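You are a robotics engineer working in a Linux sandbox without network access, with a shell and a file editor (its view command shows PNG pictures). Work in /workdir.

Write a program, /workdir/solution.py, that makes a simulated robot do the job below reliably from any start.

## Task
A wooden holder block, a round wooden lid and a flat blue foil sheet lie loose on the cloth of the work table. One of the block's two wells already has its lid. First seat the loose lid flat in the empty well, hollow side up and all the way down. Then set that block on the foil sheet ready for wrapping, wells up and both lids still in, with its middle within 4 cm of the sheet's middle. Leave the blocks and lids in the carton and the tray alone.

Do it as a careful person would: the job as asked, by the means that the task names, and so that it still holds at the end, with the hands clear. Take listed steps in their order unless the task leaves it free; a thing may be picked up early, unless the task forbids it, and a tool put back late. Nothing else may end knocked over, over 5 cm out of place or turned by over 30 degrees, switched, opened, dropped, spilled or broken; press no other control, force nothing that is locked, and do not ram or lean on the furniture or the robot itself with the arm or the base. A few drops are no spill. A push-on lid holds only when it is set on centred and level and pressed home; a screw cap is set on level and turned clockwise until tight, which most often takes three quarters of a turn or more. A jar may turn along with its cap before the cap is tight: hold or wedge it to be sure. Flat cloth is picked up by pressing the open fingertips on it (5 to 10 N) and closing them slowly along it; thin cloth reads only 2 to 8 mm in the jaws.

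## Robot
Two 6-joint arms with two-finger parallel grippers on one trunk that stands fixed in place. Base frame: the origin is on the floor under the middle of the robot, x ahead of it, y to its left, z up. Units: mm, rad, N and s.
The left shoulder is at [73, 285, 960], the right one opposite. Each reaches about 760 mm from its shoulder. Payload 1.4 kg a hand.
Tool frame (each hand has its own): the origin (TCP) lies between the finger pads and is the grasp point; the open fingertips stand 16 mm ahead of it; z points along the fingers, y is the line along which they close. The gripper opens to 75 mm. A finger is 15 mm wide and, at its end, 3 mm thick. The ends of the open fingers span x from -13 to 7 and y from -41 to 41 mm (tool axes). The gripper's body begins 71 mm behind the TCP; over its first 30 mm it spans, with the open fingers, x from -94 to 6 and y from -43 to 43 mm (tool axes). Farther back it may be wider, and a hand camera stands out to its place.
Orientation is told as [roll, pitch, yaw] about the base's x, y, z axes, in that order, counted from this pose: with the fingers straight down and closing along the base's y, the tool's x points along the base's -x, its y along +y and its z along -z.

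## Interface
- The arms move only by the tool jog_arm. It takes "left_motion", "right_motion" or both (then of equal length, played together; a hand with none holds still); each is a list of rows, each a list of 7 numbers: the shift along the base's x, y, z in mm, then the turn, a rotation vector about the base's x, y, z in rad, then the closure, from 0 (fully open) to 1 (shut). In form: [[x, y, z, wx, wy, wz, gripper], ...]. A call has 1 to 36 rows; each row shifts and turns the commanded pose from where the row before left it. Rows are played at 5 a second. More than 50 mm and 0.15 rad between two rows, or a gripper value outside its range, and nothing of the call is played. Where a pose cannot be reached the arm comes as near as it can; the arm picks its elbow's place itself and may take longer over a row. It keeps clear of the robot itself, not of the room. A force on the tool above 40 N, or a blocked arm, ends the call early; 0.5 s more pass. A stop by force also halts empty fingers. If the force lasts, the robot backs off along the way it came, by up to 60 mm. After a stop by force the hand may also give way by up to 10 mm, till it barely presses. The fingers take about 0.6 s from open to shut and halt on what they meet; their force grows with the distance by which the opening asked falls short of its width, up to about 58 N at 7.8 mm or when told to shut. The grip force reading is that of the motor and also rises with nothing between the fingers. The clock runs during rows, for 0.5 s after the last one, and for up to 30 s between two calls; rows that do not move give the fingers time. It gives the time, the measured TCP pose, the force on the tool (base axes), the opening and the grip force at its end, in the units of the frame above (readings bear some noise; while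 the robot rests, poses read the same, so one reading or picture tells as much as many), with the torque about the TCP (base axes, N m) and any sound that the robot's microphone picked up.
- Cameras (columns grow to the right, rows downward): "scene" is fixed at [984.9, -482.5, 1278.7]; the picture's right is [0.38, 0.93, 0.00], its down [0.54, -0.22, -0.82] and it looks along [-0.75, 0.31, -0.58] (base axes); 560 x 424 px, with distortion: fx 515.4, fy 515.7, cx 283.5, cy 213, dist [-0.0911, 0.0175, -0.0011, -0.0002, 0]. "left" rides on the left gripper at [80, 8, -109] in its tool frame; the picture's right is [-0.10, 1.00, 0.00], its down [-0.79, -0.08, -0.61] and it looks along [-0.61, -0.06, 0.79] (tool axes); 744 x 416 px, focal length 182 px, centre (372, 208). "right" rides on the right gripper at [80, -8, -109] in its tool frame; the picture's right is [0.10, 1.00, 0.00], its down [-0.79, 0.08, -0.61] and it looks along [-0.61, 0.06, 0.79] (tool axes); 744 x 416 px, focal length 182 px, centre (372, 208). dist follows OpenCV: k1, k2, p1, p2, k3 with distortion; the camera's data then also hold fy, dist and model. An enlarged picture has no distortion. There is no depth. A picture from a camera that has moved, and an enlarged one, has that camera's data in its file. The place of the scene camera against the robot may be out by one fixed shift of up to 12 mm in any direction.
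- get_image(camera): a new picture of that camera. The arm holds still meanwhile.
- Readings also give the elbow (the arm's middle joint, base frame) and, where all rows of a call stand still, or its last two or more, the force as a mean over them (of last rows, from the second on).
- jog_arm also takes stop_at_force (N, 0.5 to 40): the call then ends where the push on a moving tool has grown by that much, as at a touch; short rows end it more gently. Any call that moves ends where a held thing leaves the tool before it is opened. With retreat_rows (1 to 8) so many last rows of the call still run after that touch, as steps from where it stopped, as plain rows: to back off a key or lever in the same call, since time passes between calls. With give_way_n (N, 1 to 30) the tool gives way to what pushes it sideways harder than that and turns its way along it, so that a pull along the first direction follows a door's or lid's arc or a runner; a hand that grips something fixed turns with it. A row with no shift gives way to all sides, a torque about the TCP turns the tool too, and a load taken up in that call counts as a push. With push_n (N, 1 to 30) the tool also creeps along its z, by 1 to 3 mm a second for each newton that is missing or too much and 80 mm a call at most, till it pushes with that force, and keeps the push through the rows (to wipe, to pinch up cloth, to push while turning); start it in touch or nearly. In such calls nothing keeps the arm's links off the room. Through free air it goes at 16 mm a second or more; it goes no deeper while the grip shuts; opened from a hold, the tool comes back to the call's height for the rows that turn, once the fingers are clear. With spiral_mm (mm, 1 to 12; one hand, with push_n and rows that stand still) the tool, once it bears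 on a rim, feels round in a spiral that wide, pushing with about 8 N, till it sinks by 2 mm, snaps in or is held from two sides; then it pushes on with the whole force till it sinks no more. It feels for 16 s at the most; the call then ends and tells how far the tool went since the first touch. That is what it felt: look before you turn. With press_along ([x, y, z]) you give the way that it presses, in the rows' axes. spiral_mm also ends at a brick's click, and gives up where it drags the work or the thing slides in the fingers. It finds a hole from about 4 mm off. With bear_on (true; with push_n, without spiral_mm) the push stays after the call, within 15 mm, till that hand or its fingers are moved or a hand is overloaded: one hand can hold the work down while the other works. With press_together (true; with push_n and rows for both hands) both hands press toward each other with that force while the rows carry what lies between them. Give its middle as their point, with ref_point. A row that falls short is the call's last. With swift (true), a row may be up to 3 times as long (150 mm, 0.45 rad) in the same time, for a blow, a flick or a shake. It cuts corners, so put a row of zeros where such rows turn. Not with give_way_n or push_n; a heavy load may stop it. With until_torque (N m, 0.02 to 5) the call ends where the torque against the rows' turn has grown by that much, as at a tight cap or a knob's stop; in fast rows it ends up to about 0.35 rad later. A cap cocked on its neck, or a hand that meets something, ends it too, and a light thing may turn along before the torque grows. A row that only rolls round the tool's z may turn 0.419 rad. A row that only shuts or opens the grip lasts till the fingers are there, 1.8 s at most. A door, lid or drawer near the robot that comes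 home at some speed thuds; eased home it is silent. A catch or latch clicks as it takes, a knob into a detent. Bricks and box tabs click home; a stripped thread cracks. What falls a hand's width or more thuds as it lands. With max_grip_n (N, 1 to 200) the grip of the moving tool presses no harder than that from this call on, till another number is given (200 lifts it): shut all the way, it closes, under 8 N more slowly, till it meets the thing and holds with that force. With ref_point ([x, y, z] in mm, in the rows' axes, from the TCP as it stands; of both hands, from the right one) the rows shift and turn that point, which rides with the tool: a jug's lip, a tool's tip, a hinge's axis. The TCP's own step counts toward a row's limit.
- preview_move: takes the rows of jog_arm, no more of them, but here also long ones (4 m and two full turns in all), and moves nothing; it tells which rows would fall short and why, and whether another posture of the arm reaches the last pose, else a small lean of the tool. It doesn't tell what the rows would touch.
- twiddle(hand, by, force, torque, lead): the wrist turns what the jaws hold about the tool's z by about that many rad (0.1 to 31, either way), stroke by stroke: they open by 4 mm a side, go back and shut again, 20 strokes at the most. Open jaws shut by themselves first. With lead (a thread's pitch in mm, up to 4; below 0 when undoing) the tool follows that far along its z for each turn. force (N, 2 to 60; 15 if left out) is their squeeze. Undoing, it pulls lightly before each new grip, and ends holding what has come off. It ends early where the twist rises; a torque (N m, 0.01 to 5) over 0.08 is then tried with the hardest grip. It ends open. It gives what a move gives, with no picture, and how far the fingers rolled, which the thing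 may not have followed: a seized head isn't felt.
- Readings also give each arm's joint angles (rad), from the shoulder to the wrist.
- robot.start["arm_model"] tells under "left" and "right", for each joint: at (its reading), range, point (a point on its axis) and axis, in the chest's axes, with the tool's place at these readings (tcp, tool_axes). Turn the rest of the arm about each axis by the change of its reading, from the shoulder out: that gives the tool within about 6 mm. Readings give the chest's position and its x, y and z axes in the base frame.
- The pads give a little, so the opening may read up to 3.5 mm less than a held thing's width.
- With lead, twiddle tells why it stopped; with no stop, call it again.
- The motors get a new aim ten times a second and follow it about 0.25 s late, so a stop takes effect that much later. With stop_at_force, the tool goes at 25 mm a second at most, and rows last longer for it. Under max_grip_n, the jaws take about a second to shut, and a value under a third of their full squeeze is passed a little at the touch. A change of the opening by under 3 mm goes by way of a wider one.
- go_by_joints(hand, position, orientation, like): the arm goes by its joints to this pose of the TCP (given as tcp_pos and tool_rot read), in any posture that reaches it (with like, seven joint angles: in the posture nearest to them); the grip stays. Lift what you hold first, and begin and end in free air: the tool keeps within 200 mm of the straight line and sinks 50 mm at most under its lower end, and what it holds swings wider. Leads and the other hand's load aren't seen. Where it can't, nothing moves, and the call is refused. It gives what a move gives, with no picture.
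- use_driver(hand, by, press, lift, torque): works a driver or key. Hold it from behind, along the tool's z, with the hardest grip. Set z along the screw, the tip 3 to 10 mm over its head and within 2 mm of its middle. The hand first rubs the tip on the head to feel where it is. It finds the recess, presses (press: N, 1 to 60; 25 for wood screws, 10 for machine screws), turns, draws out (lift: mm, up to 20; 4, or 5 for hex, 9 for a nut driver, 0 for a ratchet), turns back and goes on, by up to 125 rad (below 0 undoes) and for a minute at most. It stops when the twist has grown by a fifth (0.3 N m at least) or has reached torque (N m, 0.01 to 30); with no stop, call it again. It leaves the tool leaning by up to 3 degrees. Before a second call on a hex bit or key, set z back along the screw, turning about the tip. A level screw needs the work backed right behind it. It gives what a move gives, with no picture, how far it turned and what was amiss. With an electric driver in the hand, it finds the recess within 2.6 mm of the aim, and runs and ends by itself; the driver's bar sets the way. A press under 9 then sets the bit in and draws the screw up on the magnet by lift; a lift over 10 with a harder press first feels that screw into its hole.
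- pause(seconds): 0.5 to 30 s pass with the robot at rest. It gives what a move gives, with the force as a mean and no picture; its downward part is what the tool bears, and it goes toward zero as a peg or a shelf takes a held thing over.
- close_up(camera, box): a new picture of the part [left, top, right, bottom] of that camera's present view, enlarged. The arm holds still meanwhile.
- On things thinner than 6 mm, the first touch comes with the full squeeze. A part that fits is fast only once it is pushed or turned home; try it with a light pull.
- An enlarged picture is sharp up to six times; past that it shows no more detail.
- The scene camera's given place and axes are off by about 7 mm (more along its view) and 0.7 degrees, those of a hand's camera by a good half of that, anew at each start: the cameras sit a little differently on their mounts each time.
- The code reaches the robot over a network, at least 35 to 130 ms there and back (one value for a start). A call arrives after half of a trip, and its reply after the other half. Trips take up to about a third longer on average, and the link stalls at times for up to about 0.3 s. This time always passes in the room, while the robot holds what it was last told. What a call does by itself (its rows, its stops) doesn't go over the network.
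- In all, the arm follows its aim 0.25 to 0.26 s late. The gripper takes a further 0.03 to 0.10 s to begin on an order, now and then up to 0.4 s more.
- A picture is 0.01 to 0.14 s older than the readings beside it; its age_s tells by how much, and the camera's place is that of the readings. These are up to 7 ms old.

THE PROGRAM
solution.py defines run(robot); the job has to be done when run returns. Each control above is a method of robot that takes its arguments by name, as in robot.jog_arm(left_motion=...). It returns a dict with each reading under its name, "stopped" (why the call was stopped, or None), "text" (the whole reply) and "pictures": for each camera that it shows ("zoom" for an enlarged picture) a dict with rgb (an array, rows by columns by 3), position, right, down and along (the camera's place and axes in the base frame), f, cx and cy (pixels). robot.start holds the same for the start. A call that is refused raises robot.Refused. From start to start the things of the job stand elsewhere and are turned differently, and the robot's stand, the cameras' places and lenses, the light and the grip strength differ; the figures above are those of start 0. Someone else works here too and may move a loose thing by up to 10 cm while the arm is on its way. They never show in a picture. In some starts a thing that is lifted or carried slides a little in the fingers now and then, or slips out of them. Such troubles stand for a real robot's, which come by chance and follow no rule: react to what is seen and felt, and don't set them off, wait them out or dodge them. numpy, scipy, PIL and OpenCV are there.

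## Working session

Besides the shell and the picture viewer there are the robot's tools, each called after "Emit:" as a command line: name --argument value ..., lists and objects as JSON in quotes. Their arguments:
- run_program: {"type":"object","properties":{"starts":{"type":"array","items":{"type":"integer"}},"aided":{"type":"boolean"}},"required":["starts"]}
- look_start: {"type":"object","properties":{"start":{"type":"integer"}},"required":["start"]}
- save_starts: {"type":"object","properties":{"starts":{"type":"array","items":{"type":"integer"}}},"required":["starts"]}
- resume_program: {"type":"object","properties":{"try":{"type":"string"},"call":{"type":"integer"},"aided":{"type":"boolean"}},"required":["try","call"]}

Start 0 reads:
time: 0.0
left_tcp_pos: [273.4, 8.6, 928.1]
left_tool_rot: [-0.002, -0.009, -0.005]
left_force: [0.4, -0.2, -0.3]
left_torque: [0.01, 0.02, 0.0]
left_gripper_width: 75.0
left_finger_force: 0.1
left_joint angles: [0.85, 0.457, 0.0, 1.466, 1.211, 1.576, 0.845]
left_elbow: [149.9, 197.0, 1196.9]
right_tcp_pos: [307.3, -347.0, 1025.7]
right_tool_rot: [0.005, -0.01, 0.01]
right_force: [0.3, -0.4, 0.3]
right_torque: [0.03, -0.02, 0.03]
right_gripper_width: 75.0
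right_finger_force: 0.1
right_joint angles: [-0.162, 0.093, 0.0, 1.545, 1.496, 1.564, -0.173]
right_elbow: [103.9, -307.0, 1223.0]
chest position: [-0.1, 0.2, 960.1]
chest axes: [[1.0, -0.0002, 0.0], [0.0002, 1.0, 0.0], [0.0, 0.0, 1.0]]
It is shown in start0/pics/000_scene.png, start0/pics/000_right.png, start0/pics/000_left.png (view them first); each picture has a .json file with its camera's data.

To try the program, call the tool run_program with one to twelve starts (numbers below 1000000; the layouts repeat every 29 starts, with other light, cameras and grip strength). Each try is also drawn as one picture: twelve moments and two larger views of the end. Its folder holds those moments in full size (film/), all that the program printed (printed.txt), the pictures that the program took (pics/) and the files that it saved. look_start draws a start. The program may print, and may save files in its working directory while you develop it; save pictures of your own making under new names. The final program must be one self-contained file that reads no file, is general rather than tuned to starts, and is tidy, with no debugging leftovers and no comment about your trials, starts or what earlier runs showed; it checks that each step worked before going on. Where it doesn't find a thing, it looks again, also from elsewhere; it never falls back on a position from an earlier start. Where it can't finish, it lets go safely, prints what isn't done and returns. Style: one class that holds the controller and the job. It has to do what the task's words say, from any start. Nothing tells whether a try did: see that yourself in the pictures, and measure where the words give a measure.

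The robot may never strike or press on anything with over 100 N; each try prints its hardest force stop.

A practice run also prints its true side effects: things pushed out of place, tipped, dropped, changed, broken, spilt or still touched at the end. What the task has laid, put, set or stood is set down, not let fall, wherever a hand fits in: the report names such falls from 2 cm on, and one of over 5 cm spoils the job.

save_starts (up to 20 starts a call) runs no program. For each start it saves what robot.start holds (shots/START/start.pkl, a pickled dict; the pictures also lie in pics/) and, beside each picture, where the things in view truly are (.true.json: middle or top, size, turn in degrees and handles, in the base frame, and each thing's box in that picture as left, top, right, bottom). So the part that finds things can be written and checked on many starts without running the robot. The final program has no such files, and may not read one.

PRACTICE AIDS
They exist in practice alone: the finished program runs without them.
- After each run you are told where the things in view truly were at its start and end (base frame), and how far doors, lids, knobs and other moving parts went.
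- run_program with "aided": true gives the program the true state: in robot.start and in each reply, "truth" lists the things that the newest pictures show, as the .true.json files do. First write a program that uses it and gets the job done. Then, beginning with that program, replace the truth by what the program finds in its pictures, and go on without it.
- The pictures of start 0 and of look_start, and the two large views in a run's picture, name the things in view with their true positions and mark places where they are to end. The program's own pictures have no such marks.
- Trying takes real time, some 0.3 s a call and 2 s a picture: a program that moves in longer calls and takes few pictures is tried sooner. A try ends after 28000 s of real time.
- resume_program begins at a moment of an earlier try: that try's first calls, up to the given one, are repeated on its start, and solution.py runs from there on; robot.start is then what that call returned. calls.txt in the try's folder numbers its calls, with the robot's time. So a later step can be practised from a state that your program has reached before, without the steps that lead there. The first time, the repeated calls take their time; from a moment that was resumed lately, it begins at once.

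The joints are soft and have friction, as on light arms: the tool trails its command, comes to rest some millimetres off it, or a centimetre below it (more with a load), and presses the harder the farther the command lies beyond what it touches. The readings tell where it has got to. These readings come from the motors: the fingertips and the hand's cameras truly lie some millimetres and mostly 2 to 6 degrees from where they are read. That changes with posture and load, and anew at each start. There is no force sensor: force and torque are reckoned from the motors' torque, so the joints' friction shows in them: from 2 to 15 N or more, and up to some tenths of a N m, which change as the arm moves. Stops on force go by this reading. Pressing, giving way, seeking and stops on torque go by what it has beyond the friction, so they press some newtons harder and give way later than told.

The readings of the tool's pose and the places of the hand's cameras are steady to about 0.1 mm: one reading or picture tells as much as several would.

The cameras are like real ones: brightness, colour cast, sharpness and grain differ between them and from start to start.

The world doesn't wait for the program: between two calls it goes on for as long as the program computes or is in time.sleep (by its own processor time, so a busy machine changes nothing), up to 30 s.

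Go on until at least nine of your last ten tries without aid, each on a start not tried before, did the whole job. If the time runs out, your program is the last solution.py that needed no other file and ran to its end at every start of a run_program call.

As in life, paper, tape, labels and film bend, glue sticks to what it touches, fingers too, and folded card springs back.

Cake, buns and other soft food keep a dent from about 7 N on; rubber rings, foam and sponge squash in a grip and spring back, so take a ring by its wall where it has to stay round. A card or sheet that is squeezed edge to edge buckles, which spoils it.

```bash
cd /workdir; ls -laR . | head -50; cat start0/pics/*.json; nproc; python3 -c "import cv2, scipy, numpy; print(cv2.__version__, scipy.__version__, numpy.__version__)"
```

```text
.:
total 16
drwxr-xr-x  4 agent agent 4096 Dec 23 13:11 .
drwxr-xr-x 22 root  root  4096 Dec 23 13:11 ..
drwxr-xr-x  2 agent agent 4096 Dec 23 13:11 pics
drwxr-xr-x  3 agent agent 4096 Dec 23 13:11 start0

./pics:
total 8
drwxr-xr-x 2 agent agent 4096 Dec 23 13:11 .
drwxr-xr-x 4 agent agent 4096 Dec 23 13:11 ..

./start0:
total 12
drwxr-xr-x 3 agent agent 4096 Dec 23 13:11 .
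drwxr-xr-x 4 agent agent 4096 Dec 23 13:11 ..
drwxr-xr-x 2 agent agent 4096 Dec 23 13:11 pics

./start0/pics:
total 1208
drwxr-xr-x 2 agent agent   4096 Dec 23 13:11 .
drwxr-xr-x 3 agent agent   4096 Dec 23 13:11 ..
-rw-r--r-- 1 agent agent    196 Jan  1  1970 000_left.json
-rw-r--r-- 1 agent agent 443829 Jan  1  1970 000_left.png
-rw-r--r-- 1 agent agent    197 Jan  1  1970 000_right.json
-rw-r--r-- 1 agent agent 450989 Jan  1  1970 000_right.png
-rw-r--r-- 1 agent agent    276 Jan  1  1970 000_scene.json
-rw-r--r-- 1 agent agent 313625 Jan  1  1970 000_scene.png
{"position": [193.1, 16.5, 1036.1], "right": [0.1014, 0.9949, -0.0005], "down": [0.7821, -0.0794, 0.6181], "along": [0.6149, -0.063, -0.7862], "f": 181.9, "cx": 372.0, "cy": 208.0, "age_s": 0.042}{"position": [226.0, -355.6, 1134.5], "right": [-0.1089, 0.9941, 0.0044], "down": [0.7804, 0.0828, 0.6198], "along": [0.6158, 0.0709, -0.7848], "f": 181.9, "cx": 372.0, "cy": 208.0, "age_s": 0.025}{"position": [984.9, -482.5, 1278.7], "right": [0.3787, 0.9255, 0.0], "down": [0.5355, -0.2191, -0.8156], "along": [-0.7549, 0.3089, -0.5786], "f": 515.4, "cx": 283.5, "cy": 213.0, "fy": 515.7, "dist": [-0.0911, 0.0175, -0.0011, -0.0002, 0], "model": "radial", "age_s": 0.023}2
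4.12.0 1.16.1 2.3.5
```

View /workdir/start0/pics/000_scene.png

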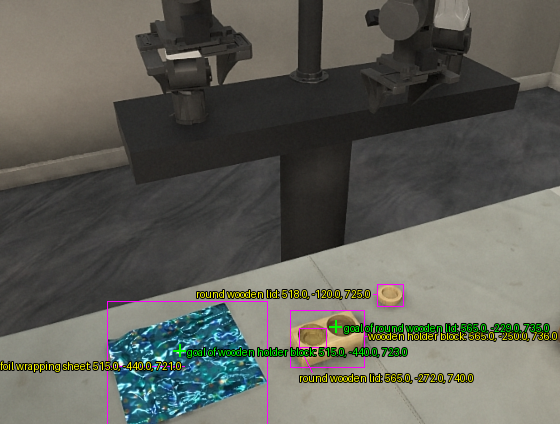

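View /workdir/start0/pics/000_right.png

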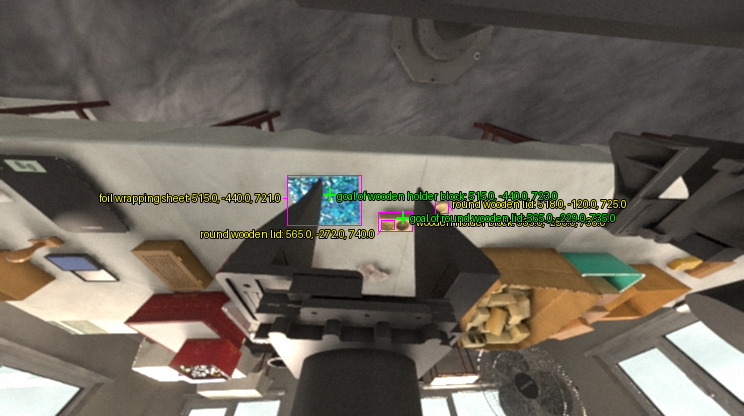

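View /workdir/start0/pics/000_left.png

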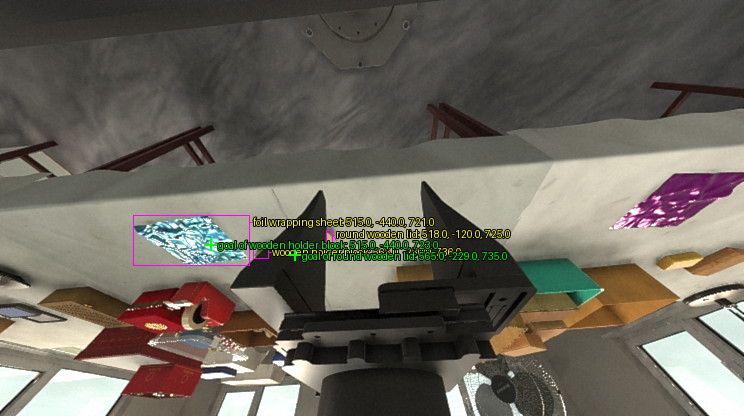

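Emit:
save_starts --starts '[0,1,2,3,4,5,6,7,8,9,10,11,12,13,14,15,16,17,18,19]'

```text
shots/0: start.pkl, pics/000_scene.true.json, pics/000_right.true.json, pics/000_left.true.json
shots/1: start.pkl, pics/000_scene.true.json, pics/000_right.true.json, pics/000_left.true.json
shots/2: start.pkl, pics/000_scene.true.json, pics/000_right.true.json, pics/000_left.true.json
shots/3: start.pkl, pics/000_scene.true.json, pics/000_right.true.json, pics/000_left.true.json
shots/4: start.pkl, pics/000_scene.true.json, pics/000_right.true.json, pics/000_left.true.json
shots/5: start.pkl, pics/000_scene.true.json, pics/000_right.true.json, pics/000_left.true.json
shots/6: start.pkl, pics/000_scene.true.json, pics/000_right.true.json, pics/000_left.true.json
shots/7: start.pkl, pics/000_scene.true.json, pics/000_right.true.json, pics/000_left.true.json
shots/8: start.pkl, pics/000_scene.true.json, pics/000_right.true.json, pics/000_left.true.json
shots/9: start.pkl, pics/000_scene.true.json, pics/000_right.true.json, pics/000_left.true.json
shots/10: start.pkl, pics/000_scene.true.json, pics/000_right.true.json, pics/000_left.true.json
shots/11: start.pkl, pics/000_scene.true.json, pics/000_right.true.json, pics/000_left.true.json
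shots/12: start.pkl, pics/000_scene.true.json, pics/000_right.true.json, pics/000_left.true.json
shots/13: start.pkl, pics/000_scene.true.json, pics/000_right.true.json, pics/000_left.true.json
shots/14: start.pkl, pics/000_scene.true.json, pics/000_right.true.json, pics/000_left.true.json
shots/15: start.pkl, pics/000_scene.true.json, pics/000_right.true.json, pics/000_left.true.json
shots/16: start.pkl, pics/000_scene.true.json, pics/000_right.true.json, pics/000_left.true.json
shots/17: start.pkl, pics/000_scene.true.json, pics/000_right.true.json, pics/000_left.true.json
shots/18: start.pkl, pics/000_scene.true.json, pics/000_right.true.json, pics/000_left.true.json
shots/19: start.pkl, pics/000_scene.true.json, pics/000_right.true.json, pics/000_left.true.json
```

```bash
cd /workdir; ls -R shots | head -40; cat shots/0/pics/*.true.json; python3 -c "
import pickle
d=pickle.load(open('shots/0/start.pkl','rb'))
for k,v in d.items():
    if k=='pictures':
        for c,p in v.items(): print(c,{a:(b if a!='rgb' else b.shape) for a,b in p.items()})
    else: print(k,v)
"
```

```text
shots:
0
1
10
11
12
13
14
15
16
17
18
19
2
3
4
5
6
7
8
9

shots/0:
pics
start.pkl

shots/0/pics:
000_left.json
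000_left.png
000_left.true.json
000_right.json
000_right.png
000_right.true.json
000_scene.json
000_scene.png
000_scene.true.json

shots/1:
pics
start.pkl
{"time_s": 0.0, "things": [{"name": "round wooden lid", "centre": [518.0, -120.0, 725.0], "size": [38.0, 38.0, 11.0], "yaw": -68.0, "tilt": 0, "foot_top_z": [720.0, 731.0], "box": [326, 230, 332, 242]}, {"name": "block", "top": [565.0, -229.0, 735.0], "size": [39.0, 39.0], "yaw": -90.0}, {"name": "wooden holder block", "centre": [565.0, -250.0, 736.0], "size": [92.0, 45.0, 33.0], "yaw": -90.0, "tilt": 0, "foot_top_z": [720.0, 753.0], "box": [253, 245, 268, 258]}, {"name": "foil wrapping sheet", "centre": [515.0, -440.0, 721.0], "corners": [[599.0, -525.0, 720.0], [590.0, -346.0, 720.0], [430.0, -355.0, 720.0], [441.0, -531.0, 722.0]], "top_z": 727.0, "own_corners": [[430.0, -355.0, 720.0], [441.0, -531.0, 722.0], [599.0, -525.0, 720.0], [590.0, -346.0, 720.0]], "lies_open": 1.0, "box": [133, 215, 249, 265]}, {"name": "round wooden lid", "centre": [565.0, -272.0, 740.0], "size": [38.0, 38.0, 11.0], "yaw": -90.0, "tilt": 0, "foot_top_z": [735.0, 746.0]}]}{"time_s": 0.0, "things": [{"name": "round wooden lid", "centre": [518.0, -120.0, 725.0], "size": [38.0, 38.0, 11.0], "yaw": -68.0, "tilt": 0, "foot_top_z": [720.0, 731.0], "box": [435, 201, 448, 213]}, {"name": "block", "top": [565.0, -229.0, 735.0], "size": [39.0, 39.0], "yaw": -90.0}, {"name": "wooden holder block", "centre": [565.0, -250.0, 736.0], "size": [92.0, 45.0, 33.0], "yaw": -90.0, "tilt": 0, "foot_top_z": [720.0, 753.0], "box": [378, 212, 412, 231]}, {"name": "foil wrapping sheet", "centre": [515.0, -440.0, 721.0], "corners": [[599.0, -525.0, 720.0], [590.0, -346.0, 720.0], [430.0, -355.0, 720.0], [441.0, -531.0, 722.0]], "top_z": 727.0, "own_corners": [[430.0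, -355.0, 720.0], [441.0, -531.0, 722.0], [599.0, -525.0, 720.0], [590.0, -346.0, 720.0]], "lies_open": 1.0, "box": [287, 175, 361, 225]}, {"name": "round wooden lid", "centre": [565.0, -272.0, 740.0], "size": [38.0, 38.0, 11.0], "yaw": -90.0, "tilt": 0, "foot_top_z": [735.0, 746.0], "box": [381, 220, 394, 229]}]}{"time_s": 0.0, "things": [{"name": "round wooden lid", "centre": [518.0, -120.0, 725.0], "size": [38.0, 38.0, 11.0], "yaw": -68.0, "tilt": 0, "foot_top_z": [720.0, 731.0], "box": [377, 284, 403, 306]}, {"name": "block", "top": [565.0, -229.0, 735.0], "size": [39.0, 39.0], "yaw": -90.0}, {"name": "wooden holder block", "centre": [565.0, -250.0, 736.0], "size": [92.0, 45.0, 33.0], "yaw": -90.0, "tilt": 0, "foot_top_z": [720.0, 753.0], "box": [290, 310, 364, 367]}, {"name": "foil wrapping sheet", "centre": [515.0, -440.0, 721.0], "corners": [[599.0, -525.0, 720.0], [590.0, -346.0, 720.0], [430.0, -355.0, 720.0], [441.0, -531.0, 722.0]], "top_z": 727.0, "own_corners": [[430.0, -355.0, 720.0], [441.0, -531.0, 722.0], [599.0, -525.0, 720.0], [590.0, -346.0, 720.0]], "lies_open": 1.0, "box": [107, 301, 267, 432]}, {"name": "round wooden lid", "centre": [565.0, -272.0, 740.0], "size": [38.0, 38.0, 11.0], "yaw": -90.0, "tilt": 0, "foot_top_z": [735.0, 746.0], "box": [299, 328, 326, 347]}]}stopped None
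text time: 0.0
left_tcp_pos: [273.4, 8.6, 928.1]
left_tool_rot: [-0.002, -0.009, -0.005]
left_force: [0.4, -0.2, -0.3]
left_torque: [0.01, 0.02, 0.0]
left_gripper_width: 75.0
left_finger_force: 0.1
left_joint angles: [0.85, 0.457, 0.0, 1.466, 1.211, 1.576, 0.845]
left_elbow: [149.9, 197.0, 1196.9]
right_tcp_pos: [307.3, -347.0, 1025.7]
right_tool_rot: [0.005, -0.01, 0.01]
right_force: [0.3, -0.4, 0.3]
right_torque: [0.03, -0.02, 0.03]
right_gripper_width: 75.0
right_finger_force: 0.1
right_joint angles: [-0.162, 0.093, 0.0, 1.545, 1.496, 1.564, -0.173]
right_elbow: [103.9, -307.0, 1223.0]
chest position: [-0.1, 0.2, 960.1]
chest axes: [[1.0, -0.0002, 0.0], [0.0002, 1.0, 0.0], [0.0, 0.0, 1.0]]
time 0.0
left_tcp_pos [273.4, 8.6, 928.1]
left_tool_rot [-0.002, -0.009, -0.005]
left_force [0.4, -0.2, -0.3]
left_torque [0.01, 0.02, 0.0]
left_gripper_width 75.0
left_finger_force 0.1
left_joint angles [0.85, 0.457, 0.0, 1.466, 1.211, 1.576, 0.845]
left_elbow [149.9, 197.0, 1196.9]
right_tcp_pos [307.3, -347.0, 1025.7]
right_tool_rot [0.005, -0.01, 0.01]
right_force [0.3, -0.4, 0.3]
right_torque [0.03, -0.02, 0.03]
right_gripper_width 75.0
right_finger_force 0.1
right_joint angles [-0.162, 0.093, 0.0, 1.545, 1.496, 1.564, -0.173]
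right_elbow [103.9, -307.0, 1223.0]
chest position [-0.1, 0.2, 960.1]
chest axes [[1.0, -0.0002, 0.0], [0.0002, 1.0, 0.0], [0.0, 0.0, 1.0]]
scene {'position': array([ 984.9, -482.5, 1278.7]), 'right': array([0.3787, 0.9255, 0.    ]), 'down': array([ 0.5355, -0.2191, -0.8156]), 'along': array([-0.7549,  0.3089, -0.5786]), 'f': 515.4, 'cx': 283.5, 'cy': 213.0, 'fy': 515.7, 'dist': array([-0.0911,  0.0175, -0.0011, -0.0002,  0.    ]), 'model': 'radial', 'age_s': 0.023, 'rgb': (424, 560, 3)}
right {'position': array([ 226. , -355.6, 1134.5]), 'right': array([-0.1089,  0.9941,  0.0044]), 'down': array([0.7804, 0.0828, 0.6198]), 'along': array([ 0.6158,  0.0709, -0.7848]), 'f': 181.9, 'cx': 372.0, 'cy': 208.0, 'age_s': 0.025, 'rgb': (416, 744, 3)}
left {'position': array([ 193.1,   16.5, 1036.1]), 'right': array([ 1.014e-01,  9.949e-01, -5.000e-04]), 'down': array([ 0.7821, -0.0794,  0.6181]), 'along': array([ 0.6149, -0.063 , -0.7862]), 'f': 181.9, 'cx': 372.0, 'cy': 208.0, 'age_s': 0.042, 'rgb': (416, 744, 3)}
arm_model {'left': {'at': [0.84945, 0.45745, 0.0, 1.4659, 1.21161, 1.57621, 0.84491], 'range': [[-2.58309, 3.01942], [-1.53589, 2.05949], [0.0, 0.0], [0.03491, 3.05433], [-1.53589, 1.53589], [0.03491, 3.10669], [-2.05949, 2.05949]], 'point': [[60.0, 300.0, -40.9], [73.2, 285.0, 0.0], [73.2, 285.0, 0.0], [150.2, 197.4, 236.9], [315.7, 9.2, 208.6], [342.1, -20.8, 134.8], [316.3, 8.8, 99.3]], 'axis': [[0.0, 0.0, -1.0], [0.751, 0.6603, 0.0], [0.0, 0.0, 0.0], [0.751, 0.6603, 0.0], [0.751, 0.6603, 0.0], [0.6603, -0.751, 0.0066], [-0.0084, 0.0014, 1.0]], 'slides': [False, False, False, False, False, False, False], 'tcp': [273.4, 8.8, -32.1], 'tool_axes': [[-1.0, 0.0046, -0.0084], [0.0046, 1.0, -0.0014], [0.0084, -0.0014, -1.0]]}, 'right': {'at': [-0.16179, 0.09215, 0.0, 1.54514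, 1.49522, 1.56434, -0.17244], 'range': [[-2.58309, 3.01942], [-1.53589, 2.05949], [0.0, 0.0], [0.03491, 3.05433], [-1.53589, 1.53589], [0.03491, 3.10669], [-2.05949, 2.05949]], 'point': [[60.0, -300.0, -40.9], [79.7, -303.2, 0.0], [79.7, -303.2, 0.0], [103.7, -307.1, 262.9], [348.9, -347.1, 306.5], [388.6, -353.6, 232.8], [349.9, -347.1, 197.2]], 'axis': [[0.0, 0.0, 1.0], [0.1611, 0.9869, 0.0], [0.0, 0.0, 0.0], [0.1611, 0.9869, 0.0], [0.1611, 0.9869, 0.0], [-0.9869, 0.1611, -0.009], [0.0099, 0.0049, -0.9999]], 'slides': [False, False, False, False, False, False, False], 'tcp': [307.2, -346.9, 65.7], 'tool_axes': [[-0.9999, -0.0106, -0.01], [-0.0106, 0.9999, 0.0048], [0.0099, 0.0049, -0.9999]]}}
```

Emit:
save_starts --starts '[20,21,22,23,24,25,26,27,28,29,30,31,32,33,34,35,36,37,38,39]'

```text
shots/20: start.pkl, pics/000_scene.true.json, pics/000_right.true.json, pics/000_left.true.json
shots/21: start.pkl, pics/000_scene.true.json, pics/000_right.true.json, pics/000_left.true.json
shots/22: start.pkl, pics/000_scene.true.json, pics/000_right.true.json, pics/000_left.true.json
shots/23: start.pkl, pics/000_scene.true.json, pics/000_right.true.json, pics/000_left.true.json
shots/24: start.pkl, pics/000_scene.true.json, pics/000_right.true.json, pics/000_left.true.json
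shots/25: start.pkl, pics/000_scene.true.json, pics/000_right.true.json, pics/000_left.true.json
shots/26: start.pkl, pics/000_scene.true.json, pics/000_right.true.json, pics/000_left.true.json
shots/27: start.pkl, pics/000_scene.true.json, pics/000_right.true.json, pics/000_left.true.json
shots/28: start.pkl, pics/000_scene.true.json, pics/000_right.true.json, pics/000_left.true.json
shots/29: start.pkl, pics/000_scene.true.json, pics/000_right.true.json, pics/000_left.true.json
shots/30: start.pkl, pics/000_scene.true.json, pics/000_right.true.json, pics/000_left.true.json
shots/31: start.pkl, pics/000_scene.true.json, pics/000_right.true.json, pics/000_left.true.json
shots/32: start.pkl, pics/000_scene.true.json, pics/000_right.true.json, pics/000_left.true.json
shots/33: start.pkl, pics/000_scene.true.json, pics/000_right.true.json, pics/000_left.true.json
shots/34: start.pkl, pics/000_scene.true.json, pics/000_right.true.json, pics/000_left.true.json
shots/35: start.pkl, pics/000_scene.true.json, pics/000_right.true.json, pics/000_left.true.json
shots/36: start.pkl, pics/000_scene.true.json, pics/000_right.true.json, pics/000_left.true.json
shots/37: start.pkl, pics/000_scene.true.json, pics/000_right.true.json, pics/000_left.true.json
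shots/38: start.pkl, pics/000_scene.true.json, pics/000_right.true.json, pics/000_left.true.json
shots/39: start.pkl, pics/000_scene.true.json, pics/000_right.true.json, pics/000_left.true.json
```

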